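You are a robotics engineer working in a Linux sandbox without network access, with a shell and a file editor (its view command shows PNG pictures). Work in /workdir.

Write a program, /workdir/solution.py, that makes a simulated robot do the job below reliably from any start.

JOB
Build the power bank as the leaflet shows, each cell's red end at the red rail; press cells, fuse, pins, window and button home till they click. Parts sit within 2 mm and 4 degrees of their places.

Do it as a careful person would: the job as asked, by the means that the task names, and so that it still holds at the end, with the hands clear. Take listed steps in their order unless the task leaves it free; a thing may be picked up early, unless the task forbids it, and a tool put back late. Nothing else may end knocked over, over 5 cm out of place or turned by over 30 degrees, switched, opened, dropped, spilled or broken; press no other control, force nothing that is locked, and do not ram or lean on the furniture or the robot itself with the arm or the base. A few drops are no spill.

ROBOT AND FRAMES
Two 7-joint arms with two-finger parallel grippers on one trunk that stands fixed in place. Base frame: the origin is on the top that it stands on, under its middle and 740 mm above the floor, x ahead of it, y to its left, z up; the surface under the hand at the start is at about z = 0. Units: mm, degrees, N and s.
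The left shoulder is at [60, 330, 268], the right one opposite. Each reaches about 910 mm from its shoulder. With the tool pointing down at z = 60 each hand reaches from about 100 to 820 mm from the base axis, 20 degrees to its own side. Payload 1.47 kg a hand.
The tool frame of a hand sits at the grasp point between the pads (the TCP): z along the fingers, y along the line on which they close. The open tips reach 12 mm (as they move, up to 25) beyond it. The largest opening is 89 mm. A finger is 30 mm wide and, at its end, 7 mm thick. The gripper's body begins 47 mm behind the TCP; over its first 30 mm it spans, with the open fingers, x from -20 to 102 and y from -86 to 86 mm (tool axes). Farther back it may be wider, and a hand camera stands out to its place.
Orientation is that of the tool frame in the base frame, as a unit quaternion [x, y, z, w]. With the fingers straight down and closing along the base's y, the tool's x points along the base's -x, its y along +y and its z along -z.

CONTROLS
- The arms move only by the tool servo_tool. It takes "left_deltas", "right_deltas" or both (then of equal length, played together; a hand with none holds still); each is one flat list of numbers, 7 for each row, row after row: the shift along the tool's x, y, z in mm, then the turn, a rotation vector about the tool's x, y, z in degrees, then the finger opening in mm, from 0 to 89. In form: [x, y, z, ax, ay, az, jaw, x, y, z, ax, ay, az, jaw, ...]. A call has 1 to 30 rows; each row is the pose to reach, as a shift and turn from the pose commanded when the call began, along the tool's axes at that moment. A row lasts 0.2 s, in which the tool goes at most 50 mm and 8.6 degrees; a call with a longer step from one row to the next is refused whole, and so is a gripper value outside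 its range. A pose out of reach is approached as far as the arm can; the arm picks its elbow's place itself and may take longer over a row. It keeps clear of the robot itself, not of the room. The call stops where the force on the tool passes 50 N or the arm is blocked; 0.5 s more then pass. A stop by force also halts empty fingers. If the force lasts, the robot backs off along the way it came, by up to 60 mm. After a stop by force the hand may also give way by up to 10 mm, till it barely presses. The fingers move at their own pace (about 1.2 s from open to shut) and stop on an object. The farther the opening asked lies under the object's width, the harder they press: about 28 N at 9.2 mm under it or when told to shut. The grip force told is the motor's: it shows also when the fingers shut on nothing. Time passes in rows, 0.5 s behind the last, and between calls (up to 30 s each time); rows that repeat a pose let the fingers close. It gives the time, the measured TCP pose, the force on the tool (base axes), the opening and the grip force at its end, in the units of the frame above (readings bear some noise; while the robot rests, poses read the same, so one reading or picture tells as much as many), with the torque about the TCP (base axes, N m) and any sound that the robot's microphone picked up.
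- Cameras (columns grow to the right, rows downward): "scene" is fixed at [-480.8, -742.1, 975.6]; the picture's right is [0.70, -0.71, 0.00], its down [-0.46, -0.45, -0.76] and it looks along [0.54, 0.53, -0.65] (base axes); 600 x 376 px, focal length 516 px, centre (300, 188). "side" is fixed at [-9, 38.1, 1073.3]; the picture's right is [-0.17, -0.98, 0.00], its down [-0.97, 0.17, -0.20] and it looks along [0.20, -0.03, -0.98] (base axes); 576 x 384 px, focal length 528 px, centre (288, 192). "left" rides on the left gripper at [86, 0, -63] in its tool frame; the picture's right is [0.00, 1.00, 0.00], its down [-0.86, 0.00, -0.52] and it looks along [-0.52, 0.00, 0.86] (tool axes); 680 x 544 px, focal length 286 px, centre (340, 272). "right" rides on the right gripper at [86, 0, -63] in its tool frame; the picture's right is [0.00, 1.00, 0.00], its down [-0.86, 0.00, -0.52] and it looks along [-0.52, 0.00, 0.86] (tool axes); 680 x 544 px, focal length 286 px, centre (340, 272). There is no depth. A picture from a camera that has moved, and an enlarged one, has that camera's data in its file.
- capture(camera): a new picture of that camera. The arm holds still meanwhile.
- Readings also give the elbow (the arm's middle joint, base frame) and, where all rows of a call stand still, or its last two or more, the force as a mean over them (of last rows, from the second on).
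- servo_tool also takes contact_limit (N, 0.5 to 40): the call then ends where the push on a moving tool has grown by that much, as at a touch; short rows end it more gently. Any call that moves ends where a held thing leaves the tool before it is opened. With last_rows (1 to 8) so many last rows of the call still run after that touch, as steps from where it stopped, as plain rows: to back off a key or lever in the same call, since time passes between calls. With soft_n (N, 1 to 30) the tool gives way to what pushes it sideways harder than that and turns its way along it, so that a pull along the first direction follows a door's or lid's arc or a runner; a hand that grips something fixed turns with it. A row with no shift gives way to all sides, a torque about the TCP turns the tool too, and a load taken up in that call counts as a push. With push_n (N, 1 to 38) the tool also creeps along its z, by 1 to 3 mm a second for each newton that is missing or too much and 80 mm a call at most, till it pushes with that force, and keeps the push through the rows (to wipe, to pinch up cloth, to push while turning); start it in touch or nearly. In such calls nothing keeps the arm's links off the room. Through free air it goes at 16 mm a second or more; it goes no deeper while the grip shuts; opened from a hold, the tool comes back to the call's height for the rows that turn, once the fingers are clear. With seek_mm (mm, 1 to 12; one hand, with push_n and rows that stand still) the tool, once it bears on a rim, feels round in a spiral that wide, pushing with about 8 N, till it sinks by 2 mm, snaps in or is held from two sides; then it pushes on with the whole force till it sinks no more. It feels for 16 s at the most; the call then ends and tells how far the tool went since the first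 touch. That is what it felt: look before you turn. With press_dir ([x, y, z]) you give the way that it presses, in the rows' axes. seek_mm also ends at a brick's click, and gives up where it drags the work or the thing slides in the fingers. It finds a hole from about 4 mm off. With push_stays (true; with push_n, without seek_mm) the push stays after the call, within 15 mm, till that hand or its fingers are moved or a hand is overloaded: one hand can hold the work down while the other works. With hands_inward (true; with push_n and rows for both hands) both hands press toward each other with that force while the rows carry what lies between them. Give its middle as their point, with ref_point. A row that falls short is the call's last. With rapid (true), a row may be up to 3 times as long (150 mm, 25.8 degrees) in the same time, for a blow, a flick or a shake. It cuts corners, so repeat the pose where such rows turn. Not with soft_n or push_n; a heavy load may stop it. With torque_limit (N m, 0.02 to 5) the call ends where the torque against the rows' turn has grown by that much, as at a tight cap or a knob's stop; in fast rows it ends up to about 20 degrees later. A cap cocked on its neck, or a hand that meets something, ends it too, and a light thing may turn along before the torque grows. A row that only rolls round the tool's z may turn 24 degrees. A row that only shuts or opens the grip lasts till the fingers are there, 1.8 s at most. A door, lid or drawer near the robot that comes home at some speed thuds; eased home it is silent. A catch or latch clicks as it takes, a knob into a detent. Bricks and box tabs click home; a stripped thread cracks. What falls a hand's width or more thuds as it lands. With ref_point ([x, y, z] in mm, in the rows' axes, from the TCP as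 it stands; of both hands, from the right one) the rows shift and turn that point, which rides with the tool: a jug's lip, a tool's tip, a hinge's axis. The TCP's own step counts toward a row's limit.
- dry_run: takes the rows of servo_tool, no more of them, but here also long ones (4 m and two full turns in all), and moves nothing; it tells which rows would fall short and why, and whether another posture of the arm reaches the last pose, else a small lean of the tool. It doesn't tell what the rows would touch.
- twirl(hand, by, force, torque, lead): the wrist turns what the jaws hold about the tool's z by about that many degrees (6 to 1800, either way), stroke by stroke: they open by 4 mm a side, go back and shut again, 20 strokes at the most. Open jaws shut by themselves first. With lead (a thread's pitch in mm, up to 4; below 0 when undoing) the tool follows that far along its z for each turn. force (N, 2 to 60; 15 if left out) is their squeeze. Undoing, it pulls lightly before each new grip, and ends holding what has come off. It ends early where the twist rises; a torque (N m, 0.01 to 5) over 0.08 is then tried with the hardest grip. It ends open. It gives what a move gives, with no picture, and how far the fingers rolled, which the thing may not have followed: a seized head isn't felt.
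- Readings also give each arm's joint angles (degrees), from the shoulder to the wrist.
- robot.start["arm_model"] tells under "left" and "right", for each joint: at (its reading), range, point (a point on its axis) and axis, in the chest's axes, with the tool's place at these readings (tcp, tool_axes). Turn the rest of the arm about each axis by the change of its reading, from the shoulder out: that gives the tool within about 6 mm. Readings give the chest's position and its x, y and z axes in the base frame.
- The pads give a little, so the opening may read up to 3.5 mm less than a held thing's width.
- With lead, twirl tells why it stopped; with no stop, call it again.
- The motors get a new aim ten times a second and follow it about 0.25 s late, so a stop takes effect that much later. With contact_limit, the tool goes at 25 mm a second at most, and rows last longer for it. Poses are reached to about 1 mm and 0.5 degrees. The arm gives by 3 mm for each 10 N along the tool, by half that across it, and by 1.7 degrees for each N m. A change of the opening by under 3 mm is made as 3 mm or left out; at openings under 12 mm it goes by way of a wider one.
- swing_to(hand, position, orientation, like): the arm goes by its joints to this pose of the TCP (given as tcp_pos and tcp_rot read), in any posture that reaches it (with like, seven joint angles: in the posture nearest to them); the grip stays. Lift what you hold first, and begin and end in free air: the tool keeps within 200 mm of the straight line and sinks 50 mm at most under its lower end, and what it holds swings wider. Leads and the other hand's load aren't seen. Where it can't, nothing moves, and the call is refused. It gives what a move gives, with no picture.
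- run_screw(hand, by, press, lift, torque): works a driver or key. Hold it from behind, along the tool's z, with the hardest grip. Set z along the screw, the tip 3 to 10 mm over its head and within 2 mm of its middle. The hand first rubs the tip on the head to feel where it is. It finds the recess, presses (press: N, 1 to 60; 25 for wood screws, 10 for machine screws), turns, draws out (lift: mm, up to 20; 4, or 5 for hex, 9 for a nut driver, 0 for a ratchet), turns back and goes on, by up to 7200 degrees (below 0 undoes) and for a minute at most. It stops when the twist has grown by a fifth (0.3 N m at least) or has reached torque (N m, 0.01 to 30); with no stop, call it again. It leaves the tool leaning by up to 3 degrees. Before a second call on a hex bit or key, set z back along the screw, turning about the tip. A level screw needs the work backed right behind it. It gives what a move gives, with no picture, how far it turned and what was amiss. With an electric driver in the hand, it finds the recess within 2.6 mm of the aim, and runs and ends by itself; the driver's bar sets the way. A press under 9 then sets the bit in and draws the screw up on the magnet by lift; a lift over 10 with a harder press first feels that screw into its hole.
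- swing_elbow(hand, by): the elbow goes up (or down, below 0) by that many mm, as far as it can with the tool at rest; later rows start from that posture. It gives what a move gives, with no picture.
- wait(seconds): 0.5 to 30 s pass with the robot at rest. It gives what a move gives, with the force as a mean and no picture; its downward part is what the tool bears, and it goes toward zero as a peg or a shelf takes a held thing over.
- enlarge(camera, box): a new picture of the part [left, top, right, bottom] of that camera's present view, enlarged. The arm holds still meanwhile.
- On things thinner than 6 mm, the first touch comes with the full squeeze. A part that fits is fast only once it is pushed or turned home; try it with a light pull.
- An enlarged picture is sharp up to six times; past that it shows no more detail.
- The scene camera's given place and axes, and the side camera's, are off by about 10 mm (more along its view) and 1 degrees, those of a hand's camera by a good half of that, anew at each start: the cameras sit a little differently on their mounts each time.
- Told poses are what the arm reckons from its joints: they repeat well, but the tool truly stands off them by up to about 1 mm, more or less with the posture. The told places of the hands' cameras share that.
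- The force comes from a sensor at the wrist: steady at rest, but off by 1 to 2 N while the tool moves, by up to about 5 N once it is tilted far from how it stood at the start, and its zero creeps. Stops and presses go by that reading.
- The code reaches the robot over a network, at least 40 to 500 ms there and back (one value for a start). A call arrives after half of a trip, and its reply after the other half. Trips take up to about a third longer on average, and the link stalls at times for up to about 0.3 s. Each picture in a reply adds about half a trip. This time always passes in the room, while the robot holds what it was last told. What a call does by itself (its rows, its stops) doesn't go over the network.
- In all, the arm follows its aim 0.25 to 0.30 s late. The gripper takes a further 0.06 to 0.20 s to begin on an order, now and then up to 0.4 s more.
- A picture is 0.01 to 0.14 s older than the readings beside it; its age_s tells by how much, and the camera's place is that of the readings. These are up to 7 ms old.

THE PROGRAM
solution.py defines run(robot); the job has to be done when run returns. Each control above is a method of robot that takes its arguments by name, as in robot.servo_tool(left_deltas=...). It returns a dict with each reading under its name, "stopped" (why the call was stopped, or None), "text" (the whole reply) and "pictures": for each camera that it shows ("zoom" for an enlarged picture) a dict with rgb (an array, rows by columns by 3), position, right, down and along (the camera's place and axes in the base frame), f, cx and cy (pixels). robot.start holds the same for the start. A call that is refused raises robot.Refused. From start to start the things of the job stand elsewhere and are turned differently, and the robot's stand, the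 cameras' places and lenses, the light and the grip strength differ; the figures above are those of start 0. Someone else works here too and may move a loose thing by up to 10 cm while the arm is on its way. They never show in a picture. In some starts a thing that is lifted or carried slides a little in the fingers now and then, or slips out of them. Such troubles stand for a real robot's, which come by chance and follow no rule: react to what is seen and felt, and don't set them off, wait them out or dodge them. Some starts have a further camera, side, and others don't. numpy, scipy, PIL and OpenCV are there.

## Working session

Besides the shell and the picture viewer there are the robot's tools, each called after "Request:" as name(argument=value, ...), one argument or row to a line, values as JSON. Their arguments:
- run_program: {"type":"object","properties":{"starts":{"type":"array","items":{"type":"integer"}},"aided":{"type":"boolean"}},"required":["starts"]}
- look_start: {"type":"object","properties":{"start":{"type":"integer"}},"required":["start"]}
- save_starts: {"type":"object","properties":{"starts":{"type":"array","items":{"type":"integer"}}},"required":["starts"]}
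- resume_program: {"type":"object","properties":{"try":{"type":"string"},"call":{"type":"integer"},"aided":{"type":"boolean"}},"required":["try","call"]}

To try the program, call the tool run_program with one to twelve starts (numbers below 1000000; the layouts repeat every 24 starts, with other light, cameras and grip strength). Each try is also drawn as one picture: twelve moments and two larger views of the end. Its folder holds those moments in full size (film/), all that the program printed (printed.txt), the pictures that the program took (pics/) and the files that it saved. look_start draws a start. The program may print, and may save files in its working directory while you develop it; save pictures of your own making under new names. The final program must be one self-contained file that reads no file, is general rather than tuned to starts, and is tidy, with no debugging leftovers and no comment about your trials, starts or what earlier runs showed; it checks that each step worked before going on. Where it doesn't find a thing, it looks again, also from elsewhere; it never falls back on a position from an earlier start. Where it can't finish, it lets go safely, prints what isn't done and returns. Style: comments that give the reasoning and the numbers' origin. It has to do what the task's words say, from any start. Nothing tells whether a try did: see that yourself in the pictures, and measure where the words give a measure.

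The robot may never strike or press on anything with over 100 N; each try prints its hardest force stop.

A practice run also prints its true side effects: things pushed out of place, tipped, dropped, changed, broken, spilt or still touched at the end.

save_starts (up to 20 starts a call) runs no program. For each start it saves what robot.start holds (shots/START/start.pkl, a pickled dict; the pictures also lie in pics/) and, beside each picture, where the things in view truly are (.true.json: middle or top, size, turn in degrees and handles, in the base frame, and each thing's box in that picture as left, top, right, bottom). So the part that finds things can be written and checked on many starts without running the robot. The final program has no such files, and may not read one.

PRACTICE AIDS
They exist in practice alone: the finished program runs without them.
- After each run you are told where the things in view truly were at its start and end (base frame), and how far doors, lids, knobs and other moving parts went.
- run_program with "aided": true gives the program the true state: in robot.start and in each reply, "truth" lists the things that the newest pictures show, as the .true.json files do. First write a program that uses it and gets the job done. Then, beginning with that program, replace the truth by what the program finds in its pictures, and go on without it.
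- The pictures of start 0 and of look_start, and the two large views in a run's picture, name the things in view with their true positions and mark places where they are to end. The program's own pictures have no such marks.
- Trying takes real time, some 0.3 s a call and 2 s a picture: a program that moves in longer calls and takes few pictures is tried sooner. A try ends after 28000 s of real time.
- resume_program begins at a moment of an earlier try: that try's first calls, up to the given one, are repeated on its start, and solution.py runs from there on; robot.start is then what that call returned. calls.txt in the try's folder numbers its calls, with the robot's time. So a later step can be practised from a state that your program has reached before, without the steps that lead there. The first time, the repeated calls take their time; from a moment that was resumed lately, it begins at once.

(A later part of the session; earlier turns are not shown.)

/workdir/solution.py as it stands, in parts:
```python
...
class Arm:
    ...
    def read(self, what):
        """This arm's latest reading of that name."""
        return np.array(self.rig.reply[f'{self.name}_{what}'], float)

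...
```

```bash
cd /workdir; cat dev/job.py
```

```text
#IMPORTS
from grip import *
#END

# The leaflet's order.
ORDER = ['board', 'torch', 'fuse'] + 6 * ['cell'] + 2 * ['pad'] + ['lid'] + 4 * ['pin'] + ['window', 'button']
HAND_OVER, PUT_DOWN = 15.0, 50.0                                    # what these detours cost, beside the grasps' costs
PEEK = 14.0                                                         # so much wider the fingers stand till the camera has seen the part
BERTH = 2.5                                                         # mm by which the lid keeps off the posts: twice a sighting's error
NUDGES = [(0, 0), (0, 0), (0.7, 0), (-0.7, 0), (0, 0.7), (0, -0.7), (1.2, 0), (-1.2, 0)]     # mm beside a home, for one try after another
# The sides that a part may turn up when it is put down, if not just its top; from the slanted ones it keels over.
RESTS = {'pin': [(1, 0, 0), (-1, 0, 0), (1.2, 0, 1), (-1.2, 0, 1)], 'button': [(1, 0, 0), (-1, 0, 0), (1.2, 0, 1), (-1.2, 0, 1)],
         'cell': [(1, 0, 0), (-1, 0, 0)], 'fuse': [(0, 1, 0), (0, -1, 0), (0, 1.2, 1), (0, -1.2, 1)]}

# A grasp on a lying part, the tool's pose for it, and its pose at the part's home if it goes straight there.
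Plan = namedtuple('Plan', 'cost hand width local tool end rough', defaults=(False,))


def holds(hand, width):
    """Whether the fingers stand as they do on a grip of that width: the pads give, so the opening reads a little less."""
    return width - 2.5 < hand.gap < width + 1.2


def capsized(part, up):
    """By how many degrees a part that has to stand upright before it is taken is off that, with this side of it up."""
    return 0.0 if part.name in RESTS else np.degrees(np.arccos(np.clip(up[2], -1, 1)))


def cramped(T):
    """By how many mm the homes of a case at T are nearer to the mast's bar or an arm's foot than an upright hand allows.
    The distances are their radii and the hand's half width, with the berth that the robot keeps."""
    spots = apply(inv(T), [(55, 0, 0), (60, 330, 0), (60, -330, 0)])[:, :2]
    return ((112, 125, 125) - np.linalg.norm(np.maximum(np.abs(spots) - CORNERS[-1], 0), axis=1)).max()


class Job(Bench):
    """Builds the power bank."""

    def __init__(self, robot):
        super().__init__(robot)
        self.seats = {}                                             # the parts that are in, and their poses in the case
        self.tried_case = np.eye(4)                                 # where the case was at the last attempt to move it
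        self.width = 0.0                                            # of the grip on the part that is held
        self.homeward = {}                                          # for each hand, its ways to set in the part that is next
        self.drop = 0.0                                             # how far over its home this part may be let go
        self.lay = UP                                               # the side that it had up when it was taken
        self.put_downs = 0                                          # how often it has been put down
        self.audited = False                                        # whether what the lid is to hide has just been looked at

    # ---- planning

    def obstacles(self, part):
        """All that the fingers must keep clear of. A thing that was seen a mm too low is still no lower than the table."""
        things = [(thing.solids, shift(z=max(0, -apply(thing.T, thing.points)[:, 2].min())) @ thing.T)
                  for thing in self.things if thing.local is not None and thing is not part]
        return things + ARM_FEET + WALL + [(LEAFLET, self.leaflet)]

    def walls(self, part):
        """What stands in the way of a part that lies down: the obstacles without the trays' floors."""
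        return [(solids[solids in (PARTS_TRAY, LID_TRAY):], T) for solids, T in self.obstacles(part)]

    def efforts(self, hand, runs, **how):
        """How hard it is for the hand to go through each of these runs of poses; inf where it can't."""
        best = np.full(len(runs), np.inf)
        for first in range(0, len(runs), 40):
            cost, run, _ = hand.postures(runs[first:first + 40], tries=12, **{'other': np.array(PARKED[hand.other.name]), **how})
            np.minimum.at(best, first + run, 0.1 * cost)
        return best

    def in_reach(self, hand, ways):
        """The ways that this hand can go, with its effort added to their costs."""
        found = []
        for width in {w.grasps.width for w in ways}:
            these = sorted((w for w in ways if w.grasps.width == width), key=lambda w: w.costs.min())[:120]
            tools, picking = [w.tools[w.costs.argmin()] for w in these], these[0].home is None
            runs = [run_to(T) if picking else [shift(z=50) @ T, T] for T in tools]
            efforts = self.efforts(hand, runs, jaw=opening(width))
            found += [w._replace(costs=w.costs + effort) for w, effort in zip(these, efforts) if np.isfinite(effort)]
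        return found

    def homes(self, part):
        """The homes that are still free for such a part."""
        taken = [seat for other, seat in self.seats.items() if other.name == part.name]
        return [home for home in FITTINGS[part.name].homes if all(distance(home, seat) > 1 for seat in taken)]

    def endings(self, part, choice, hands):
        """For each of these hands, the ways to set the part into the case by these grasps. Any corner will do for a
        pin; cells and pads go in one beside the other."""
        homes = self.homes(part)[:4 if part.name == 'pin' else 1]
        ways = placings(part, choice, self.case.T, homes, self.drop, self.known(part) + ARM_FEET)
        return {hand: self.in_reach(hand, ways) for hand in hands}

    def takings(self, part, giver, grasps):
        """The grasps by which the other hand can take the part over from these and set it in, with each pair's cost."""
        return [(end.grasps, HAND_OVER + end.costs + end.grasps.costs + sharing(grasps, end.grasps))
                for end in self.homeward[giver.other] if gives(part, grasps) and upright(end.grasps)]

    def plans(self, part, choice, detour):
        """The plans for taking up the part where it lies by these grasps, the best first. detour: the cost of putting it
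        down again; for that, a capsized part is best taken from as near its top as can be."""
        useful = [grasps for grasps in choice if np.isfinite(detour) or gives(part, grasps)
                  or any(end.grasps is grasps for ends in self.homeward.values() for end in ends)]
        picks, plans = pickings(part, useful, self.obstacles(part)), []
        for hand in self.rig.arms:
            for pick in self.in_reach(hand, picks):
                grasps = pick.grasps
                onward = [(detour + 0.5 * capsized(part, -grasps.local[0, 2, :3]), None)]
                onward += [(end.costs, end) for end in self.homeward[hand] if end.grasps is grasps]
                onward += [(costs.min(axis=1), None) for _, costs in self.takings(part, hand, grasps)]
                costs, end = min(((pick.costs + costs, end) for costs, end in onward), key=lambda option: option[0].min())
                k = costs.argmin()
                if np.isfinite(costs[k]):
                    luck = self.random.uniform(0, 8 * part.misses)  # after a miss another grasp should get its turn
                    plans.append(Plan(costs[k] + luck, hand, grasps.width, grasps.local[k], pick.tools[k],
                                      end and end.tools[k], grasps.rough))
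        return sorted(plans, key=lambda plan: plan.cost)

    def outlook(self, part, T, detour=np.inf):
        """What it would cost to bring the part home if it lay at T."""
        before = part.hand, part.local
        part.put(T)
        plans = self.plans(part, all_grasps(part), detour)
        part.hand, part.local = before
        return plans[0].cost if plans else 3 * PUT_DOWN + 0.5 * capsized(part, T[2, :3])

    def set_out(self, part, plans):
        """Bring a hand over the part by the best plan that there is a way for. A posture from which the part can be
        carried home in a straight line comes first: that is low and gentle, and a swing is neither."""
        options = []
        for plan in plans[:10]:
            run = run_to(plan.tool)
            options.append((plan.cost + 4, plan, run))
            if plan.end is not None:
                run = run + [between(run[0], shift(z=50) @ plan.end, share) for share in np.linspace(0, 1, 8)]
                if np.isfinite(self.efforts(plan.hand, [run], jaw=opening(plan.width))[0]):
                    options.append((plan.cost, plan, run))
        options.sort(key=lambda option: option[0])
        print('plan', [(round(float(c), 1), p.hand.name, round(float(p.width), 1), len(r)) for c, p, r in options[:5]], 'picks', len(plans), {h.name: len(e) for h, e in self.homeward.items()})  #DEV
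        for _, plan, run in options[:8]:
            with contextlib.suppress(NoWay):
                plan.hand.other.park()
                plan.hand.rise()
                plan.hand.set_jaw(opening(plan.width))
                plan.hand.travel(run)
                return plan
        raise NoWay(f'no hand can get at the {part.name}')

    # ---- taking and letting go

    def note(self, what, hand):  #DEV
        brief(self.rig.reply, hand.name, f'{what} #{self.rig.calls}')  #DEV

    def close_on(self, part, hand, width, local, rough=False):
        """Shut the hand on the part, which it then holds about as planned: the pads centre it and square it up. A cell pad
        is soft, and only squeezed by 3 mm."""
        truly = inv(hand.T) @ part.T
        hand.set_jaw(max(width - 3, 0) if part.name == 'pad' else 0)
        self.note('closed', hand)  #DEV
        if not (3.5 < hand.gap < width + 1.2 if rough else holds(hand, width)):
            hand.set_jaw(opening(width))
            raise Failed(f'the {hand.name} hand missed the {part.name}')
        off = apply(truly, part.middle * (0, 0, 1)) - apply(local, part.middle * (0, 0, 1))
        part.hand, part.local, self.width = hand, shift(off[0], 0, off[2]) @ local, width
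        hand.load = spheres_round(part)

    def let_go(self, part):
        """Open the hand just enough to free the part, and lift it clear."""
        hand = part.hand
        part.put(part.T)
        hand.load = []
        hand.set_jaw(opening(self.width))
        self.note('let go', hand)  #DEV
        hand.rise()

    def approach(self, hand, T, short=1.5, step=8.0):
        """Go to T, ready to stop at a touch; whether it got to within so many mm. 5 N is safely over the force's noise."""
        hand.line(T, step=step, contact_limit=5)
        self.note(f'approach {(inv(T) @ hand.T)[:3, 3]}', hand)  #DEV
        return distance(hand.T, T) < short

    def hover(self, part, hand):
        """Place the part once more from the posture in which the hand will meet it: the arm's errors differ with that."""
        pic, known = hand.picture(around(apply(part.T, part.points), 8)), self.known(part)
        prior = stiffness((0.8, 0.8, 0.4), np.array((0.5, 0.5, 1.5)) / (1 + part.radius / 50))
        merit, T = part.judge(part.T, [pic], prior, known, (2.5, 1.5, 0.8, 0.5))
        print('hover', part.name, round(merit, 2), offset_of(T, part.T) * (1, 1, 1, 57, 57, 57), 'lean', np.degrees(np.arccos(min(1, -hand.T[2, 2]))).round(), pic.name[:4])  #DEV
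        if merit < SURE:
            raise Failed(f'the {part.name} is not under the hand')
        part.put(T)

    def take(self, part, plans):
        """Close a hand on a lying part by one of these plans; whether it has a true grasp rather than a rough one."""
        TAG[0] = 'pick_' + part.name  #DEV
        _, hand, width, local, tool, end, rough = self.set_out(part, plans)
        print('grasp', hand.name, width, local[:3, 3], local[:3, 2], 'ROUGH' * rough, 'foot', foot_room(tool[None], opening(width)))  #DEV
        part.put(tool @ local)                                      # a round part is turned about its axis to suit the grasp
        hand.open_wide([opening(width) + PEEK])
        self.hover(part, hand)
        # A grasp that isn't the last may be as deep as the fingers get, which counts for much on a thin part.
        (high, tool), deeper = run_to(part.T @ inv(local)), 1.2 if end is None else 0
        hand.line(high @ shift(z=3), jaw=opening(width))
        if not (self.approach(hand, tool @ shift(z=-9)) and self.approach(hand, tool @ shift(z=deeper), 1.5 + deeper, step=3)):
            hand.line(high)
            raise Failed(f'the fingers met something at the {part.name}')
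        self.close_on(part, hand, width, local, rough)
        return not rough

    def pick(self, part, plans):
        """Take a part up. It is put down again at once if its pose in the fingers is unsure, and so is a lid that lay on
        the case: what is under it has to be looked at."""
        ready = self.take(part, plans) and (part is not self.lid or self.audited)
        self.lay, hand = part.T[2, :3], part.hand
        hand.lift(15, step=6)
        hand.rise()
        part.misses = 0
        if not ready:
            self.put_down(part)

    def strokes(self, part, rests, tools, costs, steps):
        """From these poses of the shut hand on or behind a part: for every third of the steps, the cheapest way to take it
        that far, as (which step, cost, hand, tool poses)."""
        things, costs, tightest = self.obstacles(part), costs + 10 * (1 + tools[:, 2, 2]), np.zeros(len(costs))
        for k, step in enumerate(steps):
            move, ok = step + 3 * unit(steps[-1]) * (k and not rests), np.isfinite(costs + tightest)
            if not ok.any():
                return
            tightest[ok] = np.maximum(tightest[ok], crowding(shift(*move - rests * EZ) @ tools[ok], 0, things))
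            sums = costs + tightest
            best = [i for i in np.argsort(sums)[:25] if np.isfinite(sums[i])]
            if best and k in range(3, len(steps), 3):
                runs = [[*run_to(tools[i]), shift(*move) @ tools[i]] for i in best]
                for hand in self.rig.arms:
                    totals = sums[best] + self.efforts(hand, runs, jaw=0)
                    if np.isfinite(totals.min()):
                        yield k, totals.min(), hand, runs[totals.argmin()]

    def draggings(self, part):
        """The ways to move a part along the table with the shut fingers, from behind or resting on it, as
        (cost, hand, whether they rest on it, tool poses), best first. It should end in the open, and never go toward an
        arm's foot or the side wall beside it: the corner between those, beyond y = 385, is out of all reach. A drag is 36 mm
        at most, as the part may slip aside and has to be looked at again."""
        things, walls, skin, options = self.obstacles(part), self.walls(part), apply(part.T, part.skin), []
        on_top, foot = pressings(part, things, self.random), FEET[int(part.place[1] < 0)]
        by_foot = np.linalg.norm(part.place - foot) < 140
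< truncated lines 245-569 >
..._down(hand, shift(z=-2.5) @ tool, 32)
        part.clicked = self.rig.clicks > clicks or abs(deepest[2, 3] - tool[2, 3]) < 1
        hand.line(shift(z=8) @ hand.aim, step=8)
        hand.rise()
        return hand

    def at_home(self, part, seat, pics, height=0.0):
        """How well the pictures show the part at its seat, or up to that high over it."""
        known = self.known(part)
        starts = [self.case.T @ shift(z=z) @ seat for z in np.arange(0, height + 1, 2)]
        merit, T = max((part.judge(T, pics, stiffness(0.5, 1.5), known, (1.5, 1, 0.6, 0.5)) for T in starts), key=lambda f: f[0])
        print('home', part.name, round(merit, 2), offset_of(inv(self.case.T) @ T, seat) * (1, 1, 1, 57, 57, 57), pics[-1].name[:4])  #DEV
        return merit

    def confirm(self, part, seat, pics, height=0.0):
        """See that the part is at its seat: in these pictures or, if they leave a doubt, in new ones from two sides."""
        if self.at_home(part, seat, pics, height) < GOOD:
            if self.at_home(part, seat, self.close_ups(part.place, part.radius + 20), height) < GOOD - 0.1:
                raise Failed(f'the {part.name} is not at its place')

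    def review(self, part, seat, hand, height=0.0):
        """Look from where the hand is whether a part that was let go is at its seat."""
        TAG[0] = 'ver_' + part.name  #DEV
        part.put(self.case.T @ seat)
        hand.open_wide()
        pic = hand.picture(around(apply(self.case.T, self.case.points), 8))
        if part.name != 'lid':                                      # it hides the case
            self.sight_case(pic)
        self.confirm(part, seat, [pic], height)

    def finish(self, part, seat, hand):
        """See that the part sits right, and press it till it clicks if it is of that kind."""
        fitting = FITTINGS[part.name]
        for _ in range(3):
            if part.clicked or not fitting.top:
                break
            self.review(part, seat, hand, fitting.sunk)
            hand = self.press(part, seat, hand)
        if fitting.top and not part.clicked:
            raise Failed(f'the {part.name} does not click')
        self.review(part, seat, hand)
        self.seat(part, seat)

    def seat_under(self, part):
        """The free home that a part has fallen into, so that at most it needs pressing; or None. One that is only laid in
        must be within 1.7 mm, which is safely inside the job's 2; pressing centres the others."""
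        fitting, points = FITTINGS[part.name], apply(inv(self.case.T) @ part.T, part.points)
        aside, above = (2.8, fitting.entry - 0.7) if fitting.top else (1.7, 1.7)
        for seat in [home @ spin(EZ, angle) for home in self.homes(part) for angle in range(0, 360, part.period or 4)]:
            off = points - apply(seat, part.points)
            if np.linalg.norm(off[:, :2], axis=1).max() < aside and off[:, 2].max() < above and part is not self.lid:
                return seat
        return None

    def seat(self, part, seat):
        """Count the part as a piece of the case or, with no seat, as a loose thing again."""
        if seat is None:
            part.put(self.case.T @ self.seats.pop(part))
            self.things.append(part)
        else:
            self.seats[part] = seat
            self.things.remove(part)
        self.case.solids = CASE + [s.placed(T, 1.0 if p.name == 'lid' else 0.3) for p, T in self.seats.items() for s in p.solids]

    def pad_offset(self, part, seat):
        """How far along the case a pad lies from its seat. From abreast of its middle both ends show alike, so that an
        error in height can't pass for one in place."""
        middle, along = apply(self.case.T, seat[:3, 3]), self.case.T[:3, 0]
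        yaws = np.degrees(np.arctan2(along[1], along[0])) + np.arange(0, 360, 15)
        for hand in sorted(self.rig.arms, key=lambda hand: hand.parked):
            views = [hand.facing(middle, 190 + tilt, yaw, tilt, 0.1) for yaw in yaws for tilt in (0, 12, 25, 40)]
            with contextlib.suppress(NoWay):
                hand.go_to_any([T for T in views if abs(((T @ hand.mount)[:3, 3] - middle) @ along) < 15])
                break
        else:
            raise NoWay('no camera gets abreast of the pad')
        pic = hand.picture(around(apply(self.case.T, self.case.points), 8))
        self.sight_case(pic)
        prior, known = stiffness((3, 0.5, 0.5), (1, 0.3, 0.5), self.case.T), self.known(part)
        starts = [self.case.T @ shift(x, 0, 0.6) @ seat for x in (-4, -2, 0, 2, 4)]        # the cells stand a little proud
        merit, T = max((part.judge(T, [pic], prior, known, (1.5, 1, 0.6, 0.5)) for T in starts), key=lambda f: f[0])
        print('pad offset', round(merit, 2), (inv(self.case.T) @ T - seat)[:3, 3], hand.name, apply(inv(self.case.T), pic.eye), pic.name[:4])  #DEV
        if merit < GOOD:
            raise Failed('the pad is not at its place')
        part.put(T)
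        return (inv(self.case.T) @ T - seat)[0, 3]

    def slide(self, part, length):
        """Take a part where it lies and move it that far along the case, just clear of what it lay on. The arm tells where
        it is better than it gets there, so what it has missed is made up."""
        picks = pickings(part, all_grasps(part), self.obstacles(part))
        plans = [Plan(pick.costs[k], hand, pick.grasps.width, pick.grasps.local[k], pick.tools[k], pick.tools[k])
                 for hand in self.rig.arms for pick in self.in_reach(hand, picks) for k in [pick.costs.argmin()]]
        self.take(part, sorted(plans, key=lambda plan: plan.cost))
        hand, along, start = part.hand, self.case.T[:3, 0], part.place
        hand.line(shift(*length * along + 0.7 * EZ) @ hand.aim)
        for _ in range(3):
            missed = length - (part.place - start) @ along
            print('slide', round(length, 2), 'missed', round(missed, 2), hand.read('force'))  #DEV
            if abs(missed) > 0.3:
                hand.line(shift(*0.8 * missed * along) @ hand.aim)
        self.let_go(part)

    def centre(self, part, seat):
        """Slide a pad lengthwise to its seat: the posts guide only its sides, and in the fingers a slight tilt of it looks
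        like a shift of 2 mm. The measure is good to about 0.3 mm, so even the last limit keeps within the job's 2."""
        for limit in (0.8, 0.8, 1.2, 1.6):
            off = self.pad_offset(part, seat)
            if abs(off) < limit:
                return
            with contextlib.suppress(NoWay):
                self.slide(part, -off)
        raise Failed('the pad does not come to its place')

    def audit(self):
        """Before the lid hides them: see that the parts that only lie in the case are still at their places."""
        TAG[0] = 'audit'  #DEV
        pics = self.close_ups(self.case.place, 90)
        self.sight_case(pics[-1])
        for part, seat in list(self.seats.items()):
            if not FITTINGS[part.name].top:
                self.seat(part, None)
                self.confirm(part, seat, pics)
                self.seat(part, seat)
        for part, seat in [(part, seat) for part, seat in self.seats.items() if part.name == 'pad']:
            self.seat(part, None)
            self.centre(part, seat)
            self.seat(part, seat)

    # ---- the whole job

    def proceed(self, part):
        """With the part in a hand: set it in, or else hand it over, or else put it down to take it anew."""
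        hand, held = part.hand, Grasps(self.width, part.local[None], np.zeros(1))
        ends = sorted(self.endings(part, [held], [hand])[hand], key=lambda end: end.costs[0])[:3]
        takings = sorted(self.takings(part, hand, held), key=lambda taking: taking[1].min())[:2]
        options = [(end.costs[0], self.install, (end.home, end.drops[0])) for end in ends]
        options += [(costs.min(), self.hand_over, (grasps.width, grasps.local[costs.argmin()])) for grasps, costs in takings]
        options.append((PUT_DOWN * (1 + self.put_downs), self.put_down, ()))
        for cost, step, arguments in sorted(options, key=lambda option: option[0]):
            if np.isfinite(cost) and part.hand is hand:
                print('proceed', step.__name__, round(cost, 1))  #DEV
                with contextlib.suppress(NoWay):
                    return step(part, *arguments)
        raise Failed(f'there is no way on with the {part.name}')

    def missing(self):
        """The names of the parts that aren't in yet, in their order."""
        names = list(ORDER)
        for part in self.seats:
            names.remove(part.name)
        return names

    def fetch(self, part):
        """Take the part up, by a rough grasp if no true one gets at it, or else drag it into the open."""
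        for self.drop in np.add(FITTINGS[part.name].drop, (0, 7)):  # one that jumped out may have its neighbours in the way
            self.homeward = self.endings(part, all_grasps(part), self.rig.arms)
            if any(self.homeward.values()):
                break
        else:
            raise NoWay(f'no hand can bring the {part.name} home')
        detour = PUT_DOWN * (1 + self.put_downs)
        plans = self.plans(part, all_grasps(part), detour)
        if not plans or plans[0].cost > 2 * PUT_DOWN or part.misses > 1:
            plans = sorted(plans + self.plans(part, rough_grasps(part, self.random), detour), key=lambda plan: plan.cost)
        part.misses += 1
        best = plans[0].cost if plans and part.misses % 4 else np.inf                      # after three misses grasps won't do
        awkward = best > detour + 80 + 0.5 * capsized(part, part.T[2, :3])                 # dragging doesn't right a part
        if awkward and (options := self.draggings(part)) and options[0][0] + 8 * (part.misses - 1) < best:
            self.drag(part, options)
        else:
            self.pick(part, plans)
            part.tries = -1                                         # once it is in the open, it keeps its turn

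    def advance(self):
        """Do the next thing that brings a part nearer to its home."""
        if self.case.local is None:
            raise Failed('the case is not to be seen')
        for part in self.things:
            if part.hand:
                return self.proceed(part)
        name = self.missing()[0]
        if cramped(self.case.T) > 0 and distance(self.case.T, self.tried_case) > 20:
            self.tried_case = self.case.T
            self.move_case()
        seen = [thing for thing in self.things if thing.name == name and thing.local is not None]
        if not seen:
            raise Failed(f'no {name} is to be seen')
        self.audited = name == 'lid' and not self.covered()
        if self.audited:
            self.audit()
        part = min(seen, key=lambda thing: (not self.over_case(thing.place), thing.tries))     # what fell on the case is in the way
        part.tries += 1
        self.inspect(part)
        seat = self.seat_under(part)
        if seat is not None and (part.clicked or part.misses % 3 < 2):
            print('IN SEAT', part.name)  #DEV
            part.misses += 1
            hand = min(self.rig.arms, key=lambda hand: hand.parked)
            return self.finish(part, seat, hand if part.clicked or not FITTINGS[part.name].top else self.press(part, seat, hand))
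        self.fetch(part)

    def recover(self, slipped, failures):
        """Empty the hands, lift them clear and find out anew where things are. What fell is first sought where it fell."""
        for part in self.things:
            if part.hand and part.hand.load:
                self.put_down(part)
            elif part.hand:
                hand = part.hand
                part.lose()
                hand.set_jaw(opening(self.width))
        for hand in self.rig.arms:
            hand.rise()
        name = self.missing()[0]
        lost = [part for part in self.things if part.name == name and part.local is None and part.last is not None]
        if slipped and self.case.local is not None and all([self.hunt(part, part.last) for part in lost]):
            return
        self.survey(min(20 * failures, 50), name)
        for part in lost:
            places = [part.last + self.random.normal(0, min(12 * failures, 50), 3)]
            places += [apply(self.case.T, (x, 0, 0)) for x in (-55, 55) if failures and self.case.local is not None]
            for place in places:
                if part.local is None:
                    self.hunt(part, place)

    def fit_next(self):
        """Bring one more part to its home. That takes two steps if all goes well; it is given up after 70, or after ten
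        failures. Slips come by chance, and don't count as such."""
        self.put_downs, failures, trouble, count = 0, 0, None, len(self.seats)
        for _ in range(70):
            try:
                if trouble:
                    self.recover(isinstance(trouble, Slipped), max(failures - 1, 0))
                trouble = None
                self.advance()
            except (Failed, ValueError) as failure:                 # the latter: a fit or a choice had nothing to go on
                trouble, failures = failure, failures + (not isinstance(failure, Slipped))
                if failures > 10:
                    raise
                print(f'Looking again, as {failure}.')
                print('SLIPPED' if isinstance(failure, Slipped) else 'FAILED', failure, self.rig.calls)  #DEV
                if isinstance(failure, ValueError): print(__import__('traceback').format_exc())  #DEV
            if len(self.seats) > count:
                return
        raise Failed('there is no headway')

    def build(self):
        """Do the whole job, or raise Failed."""
        self.calibrate()
        self.survey()
        while names := self.missing():
            self.fit_next()
            print(f'Fitted: {names[0]}; {len(self.missing())} to go.')

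    def lower(self, part):
        """Lower a held part straight down till it or the hand touches something, and let go."""
        self.approach(part.hand, shift(z=-apply(part.T, part.points)[:, 2].min()) @ part.hand.aim)
        self.let_go(part)

    def leave(self):
        """Lay down what is still held, at a free spot if there is a way, and take both hands away from the work."""
        for part in self.things:
            for lay_down in (self.put_down, self.put_down, self.lower):
                if part.hand and part.hand.load:
                    with contextlib.suppress(Failed, ValueError):
                        lay_down(part)
        for hand in self.rig.arms:
            with contextlib.suppress(Failed, ValueError):
                hand.park()


def run(robot):
    """Build the power bank. Whatever stops the work, the hands let go and leave, and what is left undone is told."""
    job = Job(robot)
    try:
        job.build()
    except Exception as failure:
        print(f"Not finished, as {failure}. Not fitted: {', '.join(job.missing())}.")
    job.leave()
```

```bash
cd /workdir; cat dev/drive.py | head -120; cat dev/mk.py; cat dev/head.txt; PADTEST=1 ALARM=1500 python3 dev/mk.py 12; wc -l solution.py; python3 -c "import ast;ast.parse(open('solution.py').read())"
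```

```text
RESUME = None
STOP = 99
def checkpoint(job):
    k = len(job.seats)
    hands = {h.name: dict(mount=h.mount, told_mount=h.told_mount, jaw=h.jaw, aim=h.aim, parked=h.parked) for h in job.rig.arms}
    start = {k: v for k, v in job.rig.first.items() if k != 'pictures'}
    start['pictures'] = {h: job.rig.first['pictures'][h] for h in hands}
    pickle.dump(dict(start=start, hands=hands, leaflet=(job.leaflet, job.leaflet_score), k=k, calls=job.rig.calls, seats=[(p.name, s) for p, s in job.seats.items()],
                     things=[(t.name, t.local) for t in job.things]), open(f'ck{k}.pkl', 'wb'))
    pickle.dump(SWINGS, open('swings.pkl', 'wb'))
    print(f'==== {k} {(job.missing() + ["end"])[0]} call {job.rig.calls} clock {job.rig.reply["clock"]:.0f} real {time.time() - T0:.0f} cpu {time.process_time():.0f} rss {resource.getrusage(0).ru_maxrss // 1000}')
T0 = time.time()
class Proxy:
    def __init__(s, robot, start): s._r, s.start = robot, start
    def __getattr__(s, k): return getattr(s._r, k)
DROPS = 0.0
TIMES = 1
def sabotage(job):
    """practice only: let parts fall over the case, to exercise the recovery"""
    rng = np.random.default_rng(int(abs(job.rig.first['right_tcp_pos'][0]) * 10 + job.rig.first['pictures']['left']['f'] * 100 + len(job.seats)))
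    sight, done = job.sight_case, []
    def sight_case(pic, near=False):
        part = next((t for t in job.things if t.hand), None)
        if part and not near and done.count(len(job.seats)) < TIMES:
            done.append(len(job.seats))
            if rng.random() < DROPS:
                hand = part.hand
                size = rng.choice([0.15, 1, 1, 2])
                if part.name == 'lid': hand.line(shift(*(job.case.T[:3, 3] - part.place) * (1, 1, 0)) @ hand.aim)
                T = shift(*rng.normal(0, 8 * size, 2), 4) @ hand.aim @ moved(np.eye(4), np.r_[0, 0, 0, rng.normal(0, (0.12 if part.radius < 25 else 0.04) * size, 3)])
                if TIMES > 1:
                    for _ in range(8):
                        T = shift(*(job.clearings(part)[0] - part.place) * (1, 1, 0) + (0, 0, 5)) @ pose(down(rng.uniform(0, 360), rng.choice([55, 65, 75])), hand.aim[:3, 3])
                        with contextlib.suppress(NoWay): hand.travel([T]); break
                if TIMES > 1 or hand.glide([T]):
                    print('SABOTAGE', part.name, size, part.place)
                    load, hand.load = hand.load, []
                    jaw = hand.jaw
                    hand.set_jaw(job.width + 10)
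                    hand.set_jaw(jaw)
                    hand.load = load
                    hand.set_jaw(jaw)
        return sight(pic, near)
    job.sight_case = sight_case
HARD = 0
LIDTEST = 0
PADTEST = 0
def padtest(job):
    sight = job.sight_case
    def sight_case(pic, near=False):
        sight(pic, near)
        if near and len(job.seats) in (9, 10): job.case.put(job.case.T @ shift(2.0 if len(job.seats) == 9 else -1.8))
    job.sight_case = sight_case
def lidtest(job):
    """practice only: fit the lid several times over, with errors put in"""
    G, sight, posts = globals(), job.sight_case, job.pass_posts
    for k, (berth, err) in enumerate([(0, 0), (2.5, 0), (2.5, 1.5), (2.5, -1.5)]):
        print('LIDTEST', berth, err, job.rig.calls)
        n = [0]
        def pass_posts(hand, home):
            n[0] += 1; G['BERTH'] = berth if n[0] < 4 else 2.5
            return posts(hand, home)
        def sight_case(pic, near=False):
            sight(pic, near)
            if job.lid.hand: job.case.put(job.case.T @ shift(err))
        job.sight_case, job.pass_posts = sight_case, pass_posts
        while job.lid not in job.seats: job.fit_next()
        job.seat(job.lid, None)
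    job.sight_case, job.pass_posts, G['BERTH'] = sight, posts, 2.5
    print('LIDTEST drop', job.rig.calls)
    G['DROPS'] = 1.0; sabotage(job)
def hard(job):
    """practice only: fetch the parts by the arm's foot first"""
    checkpoint(job)
    for part in [t for t in job.things if t.local is not None and t.radius < 40 and (np.linalg.norm(t.place - FEET[0]) < 130 or t.name == 'fuse' and t.place[1] > 70)]:
        print('==== 0', part.name, 'call', job.rig.calls, part.place); job.put_downs = 0
        for _ in range(9):
            try:
                if part.local is None: job.hunt(part, part.last)
                job.inspect(part); job.fetch(part)
                if part.hand: job.put_down(part)
                if job.put_downs: break
            except Failed as f:
                print('FAILED', f, job.rig.calls)
                if part.hand: part.lose()
                for h in job.rig.arms: h.rise()
        else: print('FAILED for good')
    print('==== 0 end call', job.rig.calls)
def run(robot):
    import traceback
    try:
        if RESUME:
            ck = pickle.loads(RESUME)
            job = Job(Proxy(robot, ck['start']))
            job.rig.first, job.rig.reply, job.rig.calls = ck['start'], robot.start, ck['calls']
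            for h in job.rig.arms: h.__dict__.update(ck['hands'][h.name])
            job.leaflet, job.leaflet_score = ck['leaflet']
            for name, s in ck['seats']: job.seat(next(t for t in job.things if t.name == name), s)
            rest = list(job.things)
            for name, T in ck['things']: t = next(t for t in rest if t.name == name); rest.remove(t); t.put(T)
        else:
            job = Job(robot); job.rig.first = robot.start
            job.calibrate(); job.survey()
        sabotage(job)
        if HARD: return hard(job)
        while job.missing() and len(job.seats) < STOP:
            checkpoint(job)
            if PADTEST and len(job.seats) == 9: padtest(job)
            if LIDTEST and job.missing()[0] == 'lid': lidtest(job)
            job.fit_next()
        checkpoint(job)
        job.leave()
    except Exception:
        print(traceback.format_exc()); builtins.print(traceback.format_exc()[-200:])
# mk.py [stop] [checkpoint file]
import sys,re,pickle
out=''
for f in 'kin vis arm shapes eye find grip job util drive'.split():
    out+=re.sub(r'#IMPORTS.*?#END\n','',open(f'/workdir/dev/{f}.py').read(),flags=re.S)+'\n\n'
if len(sys.argv)>1: out=out.replace('STOP = 99','STOP = '+sys.argv[1])
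if len(sys.argv)>2:
    ck=pickle.load(open(sys.argv[2],'rb')); print('resume at call',ck['calls'],'step',ck['k'])
    import numpy as np
    for p in ck['start']['pictures'].values(): p['rgb']=np.zeros((544,680,0),np.uint8)
    out=out.replace('RESUME = None','RESUME = '+repr(pickle.dumps(ck)))
import os
out=out.replace('DROPS = 0.0','DROPS = '+os.environ.get('DROPS','0.0'))
out=out.replace('TIMES = 1','TIMES = '+os.environ.get('TIMES','1'))
out=out.replace('ALARM = 2600','ALARM = '+os.environ.get('ALARM','2600'))
out=out.replace('LIDTEST = 0','LIDTEST = '+os.environ.get('LIDTEST','0'))
out=out.replace('PADTEST = 0','PADTEST = '+os.environ.get('PADTEST','0'))
out=out.replace('HARD = 0','HARD = '+os.environ.get('HARD','0'))
open('/workdir/solution.py','w').write(out)
"""Builds the power bank in the leaflet's order: board, torch, fuse, six cells, two pads, lid, four pins, window, button.

The fixed cameras are off by 10 mm and the parts' homes leave about 1 mm of play, so everything is measured with the
hands' cameras, by fitting the things' outlines to the edges in the pictures:
  1. Each camera's place on its hand is found, by its own fingers and by the case seen from all round.
  2. The table is surveyed for the case, the trays, the leaflet and the parts.
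  3. Each part is looked at closely just before it is taken, as it may have been moved. It is taken by a grasp that also
     suits its home; if there is none, it goes by way of the other hand or of a free spot on the table.
  4. Over its home, the part and the case are seen in one picture, so that the arm's own errors drop out. The part is set
     in, pressed till it clicks if it is of that kind, and seen at its place before the next one has its turn.
A step that doesn't work raises Failed. Then the hands are emptied, things are looked for anew, and the work goes on.

Units are mm, degrees and N. A pose is a 4 x 4 matrix, in the base frame unless told otherwise; a posture is an arm's
seven joint angles. Merits run from 0 to 1. Costs only weigh choices against each other: a plain grasp costs about 10,
and inf means that it can't be done.
"""
2912 solution.py
```

Request:
run_program(
  starts=[143,144,113,118,51,146],
)

```text
start 143: the program ran to its end; ended at 1558 s after 929 calls; force stops 0; side effects: none; picture: runs/052_start143/film.png
truly, at the start (base frame, mm): power bank case middle [189.0, -89.0, 13.0], turned 31.0 degrees; socket board middle [264.0, 366.0, 8.0], turned 107.0 degrees; torch module middle [209.0, 351.0, 8.0], turned -152.0 degrees; cell pad middle [228.0, -312.0, 14.0], turned -90.0 degrees; cell pad middle [183.0, -312.0, 14.0], turned -90.0 degrees; power bank lid middle [310.0, -312.0, 18.0], turned -90.0 degrees; flat fuse middle [201.0, 48.0, 3.0], turned -11.0 degrees; round cell middle [213.0, 258.0, 13.0], turned 103.0 degrees; round cell middle [313.0, 239.0, 14.0], turned 90.0 degrees; round cell middle [313.0, 203.0, 14.0], turned -90.0 degrees; round cell middle [313.0, 167.0, 14.0], turned -90.0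 degrees; round cell middle [313.0, 131.0, 14.0], turned 90.0 degrees; round cell middle [313.0, 95.0, 14.0], turned -90.0 degrees; corner pin middle [135.0, 258.0, 9.0], turned -174.0 degrees; corner pin middle [385.0, 230.0, 7.0], turned -24.0 degrees; corner pin middle [390.0, 167.0, 7.0], turned 37.0 degrees
truly, at the end (base frame, mm): power bank case middle [185.0, -90.0, 13.0], turned 32.0 degrees; socket board middle [252.0, -69.0, 11.0], turned 32.0 degrees; torch module middle [230.0, -33.0, 11.0], turned 32.0 degrees; cell pad middle [181.0, -116.0, 25.0], turned -149.0 degrees; cell pad middle [160.0, -81.0, 25.0], turned -149.0 degrees; power bank lid middle [185.0, -89.0, 26.0], turned 32.0 degrees; flat fuse middle [238.0, -47.0, 14.0], turned 31.0 degrees; round cell middle [161.0, -104.0, 13.0], turned 32.0 degrees; round cell middle [218.0, -69.0, 13.0], turned 32.0 degrees; round cell middle [142.0, -116.0, 12.0], turned 31.0 degrees; round cell middle [124.0, -127.0, 13.0], turned 31.0 degrees; round cell middle [180.0, -92.0, 13.0], turned 31.0 degrees; round cell middle [199.0, -81.0, 13.0], turned 32.0 degrees; corner pin middle [135.0, 259.0, 9.0], turned -175.0 degrees; corner pin middle [385.0, 230.0, 7.0], turned -24.0 degrees; corner pin middle [390.0, 167.0, 7.0], turned 37.0 degrees

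start 144: the program ran to its end; ended at 1202 s after 779 calls; force stops 0; side effects: none; picture: runs/052_start144/film.png
truly, at the start (base frame, mm): power bank case middle [176.0, -70.0, 13.0], turned 54.0 degrees; socket board middle [267.0, 369.0, 8.0], turned -138.0 degrees; torch module middle [204.0, 199.0, 12.0], turned 125.0 degrees; cell pad middle [224.0, -310.0, 14.0], turned -90.0 degrees; cell pad middle [179.0, -310.0, 14.0], turned -90.0 degrees; power bank lid middle [306.0, -310.0, 18.0], turned -90.0 degrees; flat fuse middle [271.0, 44.0, 3.0], turned 157.0 degrees; round cell middle [222.0, 279.0, 13.0], turned -128.0 degrees; round cell middle [313.0, 239.0, 14.0], turned 90.0 degrees; round cell middle [313.0, 203.0, 14.0], turned -90.0 degrees; round cell middle [313.0, 167.0, 14.0], turned -90.0 degrees; round cell middle [387.0, 154.0, 9.0], turned -1.0 degrees; round cell middle [313.0, 95.0, 14.0], turned -90.0 degrees; corner pin middle [372.0, 375.0, 7.0], turned 74.0 degrees; corner pin middle [140.0, 374.0, 7.0], turned -119.0 degrees; corner pin middle [136.0, 198.0, 7.0], turned 167.0 degrees
truly, at the end (base frame, mm): power bank case middle [193.0, -70.0, 13.0], turned 55.0 degrees; socket board middle [245.0, -25.0, 11.0], turned 55.0 degrees; torch module middle [212.0, -1.0, 11.0], turned 55.0 degrees; cell pad middle [167.0, -73.0, 25.0], turned -125.0 degrees; cell pad middle [199.0, -95.0, 25.0], turned -125.0 degrees; power bank lid middle [192.0, -70.0, 26.0], turned 55.0 degrees; flat fuse middle [225.0, -10.0, 14.0], turned 55.0 degrees; round cell middle [151.0, -129.0, 13.0], turned 55.0 degrees; round cell middle [215.0, -38.0, 13.0], turned 55.0 degrees; round cell middle [202.0, -57.0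, 13.0], turned 55.0 degrees; round cell middle [177.0, -93.0, 12.0], turned 55.0 degrees; round cell middle [190.0, -75.0, 13.0], turned 55.0 degrees; round cell middle [164.0, -111.0, 13.0], turned 55.0 degrees; corner pin middle [140.0, 374.0, 7.0], turned -119.0 degrees; corner pin middle [136.0, 198.0, 7.0], turned 167.0 degrees; corner pin middle [235.0, 92.0, 16.0], turned -79.0 degrees

start 113: the program ran to its end; ended at 1181 s after 737 calls; force stops 0; side effects: none; picture: runs/052_start113/film.png
truly, at the start (base frame, mm): power bank case middle [197.0, -112.0, 13.0], turned -15.0 degrees; socket board middle [176.0, 391.0, 8.0], turned 124.0 degrees; torch module middle [350.0, 325.0, 8.0], turned -8.0 degrees; cell pad middle [228.0, -312.0, 14.0], turned -90.0 degrees; cell pad middle [183.0, -312.0, 14.0], turned -90.0 degrees; power bank lid middle [310.0, -312.0, 18.0], turned -90.0 degrees; flat fuse middle [215.0, 73.0, 9.0], turned -89.0 degrees; round cell middle [303.0, 270.0, 14.0], turned -88.0 degrees; round cell middle [304.0, 234.0, 14.0], turned 92.0 degrees; round cell middle [305.0, 198.0, 14.0], turned -88.0 degrees; round cell middle [213.0, 182.0, 13.0], turned 168.0 degrees; round cell middle [307.0, 126.0, 14.0], turned 92.0 degrees; round cell middle [305.0, 69.0, 13.0], turned 95.0 degrees; corner pin middle [284.0, 319.0, 7.0], turned -124.0 degrees; corner pin middle [220.0, 261.0, 11.0], turned 2.0 degrees; corner pin middle [320.0, 400.0, 7.0], turned 78.0 degrees
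truly, at the end (base frame, mm): power bank case middle [255.0, -115.0, 13.0], turned -15.0 degrees; socket board middle [316.0, -149.0, 11.0], turned -15.0 degrees; torch module middle [327.0, -109.0, 11.0], turned -15.0 degrees; cell pad middle [244.0, -92.0, 25.0], turned -15.0 degrees; cell pad middle [233.0, -130.0, 25.0], turned 165.0 degrees; power bank lid middle [254.0, -115.0, 26.0], turned -15.0 degrees; flat fuse middle [323.0, -125.0, 14.0], turned 165.0 degrees; round cell middle [207.0, -101.0, 13.0], turned -15.0 degrees; round cell middle [292.0, -125.0, 13.0], turned -15.0 degrees; round cell middle [250.0, -113.0, 12.0], turned -15.0 degrees; round cell middle [185.0, -96.0, 13.0], turned -15.0 degrees; round cell middle [271.0, -119.0, 13.0], turned -15.0 degrees; round cell middle [228.0, -107.0, 13.0], turned -15.0 degrees; corner pin middle [284.0, 319.0, 7.0], turned -124.0 degrees; corner pin middle [220.0, 261.0, 11.0], turned 2.0 degrees; corner pin middle [320.0, 400.0, 7.0], turned 78.0 degrees

start 118: the program ran to its end; ended at 1253 s after 838 calls; force stops 0; side effects: none; picture: runs/052_start118/film.png
truly, at the start (base frame, mm): power bank case middle [192.0, -68.0, 13.0], turned 95.0 degrees; socket board middle [233.0, 254.0, 12.0], turned 160.0 degrees; torch module middle [169.0, 212.0, 12.0], turned -46.0 degrees; cell pad middle [228.0, -312.0, 14.0], turned -90.0 degrees; cell pad middle [183.0, -312.0, 14.0], turned -90.0 degrees; power bank lid middle [310.0, -312.0, 18.0], turned -90.0 degrees; flat fuse middle [151.0, 56.0, 7.0], turned 0.0 degrees; round cell middle [246.0, 350.0, 9.0], turned -137.0 degrees; round cell middle [313.0, 239.0, 14.0], turned 90.0 degrees; round cell middle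 [313.0, 203.0, 14.0], turned -90.0 degrees; round cell middle [313.0, 167.0, 14.0], turned -90.0 degrees; round cell middle [313.0, 131.0, 14.0], turned 90.0 degrees; round cell middle [313.0, 95.0, 14.0], turned -90.0 degrees; corner pin middle [310.0, 304.0, 11.0], turned -155.0 degrees; corner pin middle [360.0, 362.0, 7.0], turned 134.0 degrees; corner pin middle [386.0, 262.0, 7.0], turned 162.0 degrees
truly, at the end (base frame, mm): power bank case middle [220.0, -71.0, 13.0], turned 95.0 degrees; socket board middle [231.0, -2.0, 11.0], turned 95.0 degrees; cell pad middle [202.0, -90.0, 25.0], turned 95.0 degrees; cell pad middle [242.0, -86.0, 24.0], turned -85.0 degrees; power bank lid middle [221.0, -71.0, 26.0], turned 95.0 degrees; flat fuse middle [206.0, -4.0, 14.0], turned 95.0 degrees; round cell middle [217.0, -32.0, 13.0], turned 95.0 degrees; round cell middle [219.0, -54.0, 13.0], turned 95.0 degrees; round cell middle [225.0, -121.0, 12.0], turned 95.0 degrees; round cell middle [227.0, -143.0, 12.0], turned 96.0 degrees; round cell middle [223.0, -98.0, 13.0], turned 95.0 degrees; round cell middle [221.0, -76.0, 13.0], turned 95.0 degrees; corner pin middle [310.0, 304.0, 11.0], turned -159.0 degrees; corner pin middle [360.0, 362.0, 7.0], turned 134.0 degrees; corner pin middle [386.0, 262.0, 7.0], turned 162.0 degrees; corner pin middle [219.0, 85.0, 11.0], turned -15.0 degrees

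start 51: the program ran to its end; ended at 1055 s after 697 calls; force stops 0; side effects: none; picture: runs/052_start51/film.png
truly, at the start (base frame, mm): power bank case middle [192.0, -67.0, 13.0], turned -105.0 degrees; socket board middle [238.0, 256.0, 12.0], turned 39.0 degrees; torch module middle [178.0, 352.0, 8.0], turned 17.0 degrees; cell pad middle [228.0, -312.0, 14.0], turned -90.0 degrees; cell pad middle [183.0, -312.0, 14.0], turned -90.0 degrees; power bank lid middle [310.0, -312.0, 18.0], turned -90.0 degrees; flat fuse middle [291.0, -34.0, 3.0], turned -92.0 degrees; round cell middle [387.0, 363.0, 9.0], turned -37.0 degrees; round cell middle [275.0, 398.0, 9.0], turned 4.0 degrees; round cell middle [313.0, 203.0, 14.0], turned -90.0 degrees; round cell middle [313.0, 167.0, 14.0], turned -90.0 degrees; round cell middle [313.0, 131.0, 14.0], turned 90.0 degrees; round cell middle [313.0, 95.0, 14.0], turned -90.0 degrees; corner pin middle [227.0, 318.0, 7.0], turned 89.0 degrees; corner pin middle [359.0, 245.0, 11.0], turned 173.0 degrees; corner pin middle [150.0, 297.0, 11.0], turned -52.0 degrees
truly, at the end (base frame, mm): power bank case middle [192.0, -58.0, 13.0], turned -104.0 degrees; socket board middle [159.0, -119.0, 11.0], turned -104.0 degrees; torch module middle [199.0, -130.0, 11.0], turned -104.0 degrees; cell pad middle [177.0, -37.0, 25.0], turned 76.0 degrees; cell pad middle [216.0, -47.0, 25.0], turned -105.0 degrees; power bank lid middle [193.0, -58.0, 26.0], turned -104.0 degrees; flat fuse middle [183.0, -125.0, 14.0], turned -105.0 degrees; round cell middle [183.0, -95.0, 12.0], turned -105.0 degrees; round cell middle [210.0, 12.0, 13.0], turned -104.0 degrees; round cell middle [199.0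, -31.0, 13.0], turned -104.0 degrees; round cell middle [205.0, -10.0, 12.0], turned -105.0 degrees; round cell middle [194.0, -53.0, 13.0], turned -104.0 degrees; round cell middle [188.0, -74.0, 13.0], turned -104.0 degrees; corner pin middle [227.0, 318.0, 7.0], turned 89.0 degrees; corner pin middle [358.0, 246.0, 11.0], turned 110.0 degrees; corner pin middle [150.0, 297.0, 11.0], turned -56.0 degrees

start 146: the program ran to its end; ended at 1217 s after 779 calls; force stops 0; side effects: none; picture: runs/052_start146/film.png
truly, at the start (base frame, mm): power bank case middle [213.0, -70.0, 13.0], turned -90.0 degrees; socket board middle [193.0, 397.0, 8.0], turned -101.0 degrees; torch module middle [238.0, 350.0, 8.0], turned 31.0 degrees; cell pad middle [236.0, -306.0, 14.0], turned -89.0 degrees; cell pad middle [191.0, -307.0, 14.0], turned -89.0 degrees; power bank lid middle [318.0, -304.0, 18.0], turned -89.0 degrees; flat fuse middle [292.0, -56.0, 3.0], turned -19.0 degrees; round cell middle [335.0, 386.0, 9.0], turned 168.0 degrees; round cell middle [313.0, 239.0, 14.0], turned 90.0 degrees; round cell middle [313.0, 203.0, 14.0], turned -90.0 degrees; round cell middle [313.0, 167.0, 14.0], turned -90.0 degrees; round cell middle [313.0, 131.0, 14.0], turned 90.0 degrees; round cell middle [313.0, 95.0, 14.0], turned -90.0 degrees; corner pin middle [216.0, 305.0, 11.0], turned -89.0 degrees; corner pin middle [187.0, 275.0, 18.0], turned -125.0 degrees; corner pin middle [180.0, 295.0, 11.0], turned 131.0 degrees
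truly, at the end (base frame, mm): power bank case middle [210.0, -57.0, 13.0], turned -92.0 degrees; socket board middle [191.0, -124.0, 11.0], turned -92.0 degrees; torch module middle [233.0, -125.0, 11.0], turned -92.0 degrees; cell pad middle [231.0, -41.0, 25.0], turned 88.0 degrees; cell pad middle [190.0, -40.0, 24.0], turned 88.0 degrees; power bank lid middle [210.0, -57.0, 26.0], turned -92.0 degrees; flat fuse middle [216.0, -125.0, 14.0], turned -92.0 degrees; round cell middle [212.0, 15.0, 13.0], turned -92.0 degrees; round cell middle [210.0, -74.0, 13.0], turned -91.0 degrees; round cell middle [211.0, -29.0, 13.0], turned -91.0 degrees; round cell middle [212.0, -7.0, 12.0], turned -91.0 degrees; round cell middle [210.0, -51.0, 12.0], turned -92.0 degrees; round cell middle [209.0, -96.0, 13.0], turned -91.0 degrees; corner pin middle [216.0, 307.0, 11.0], turned -86.0 degrees; corner pin middle [187.0, 276.0, 18.0], turned -125.0 degrees; corner pin middle [180.0, 298.0, 11.0], turned 93.0 degrees
```

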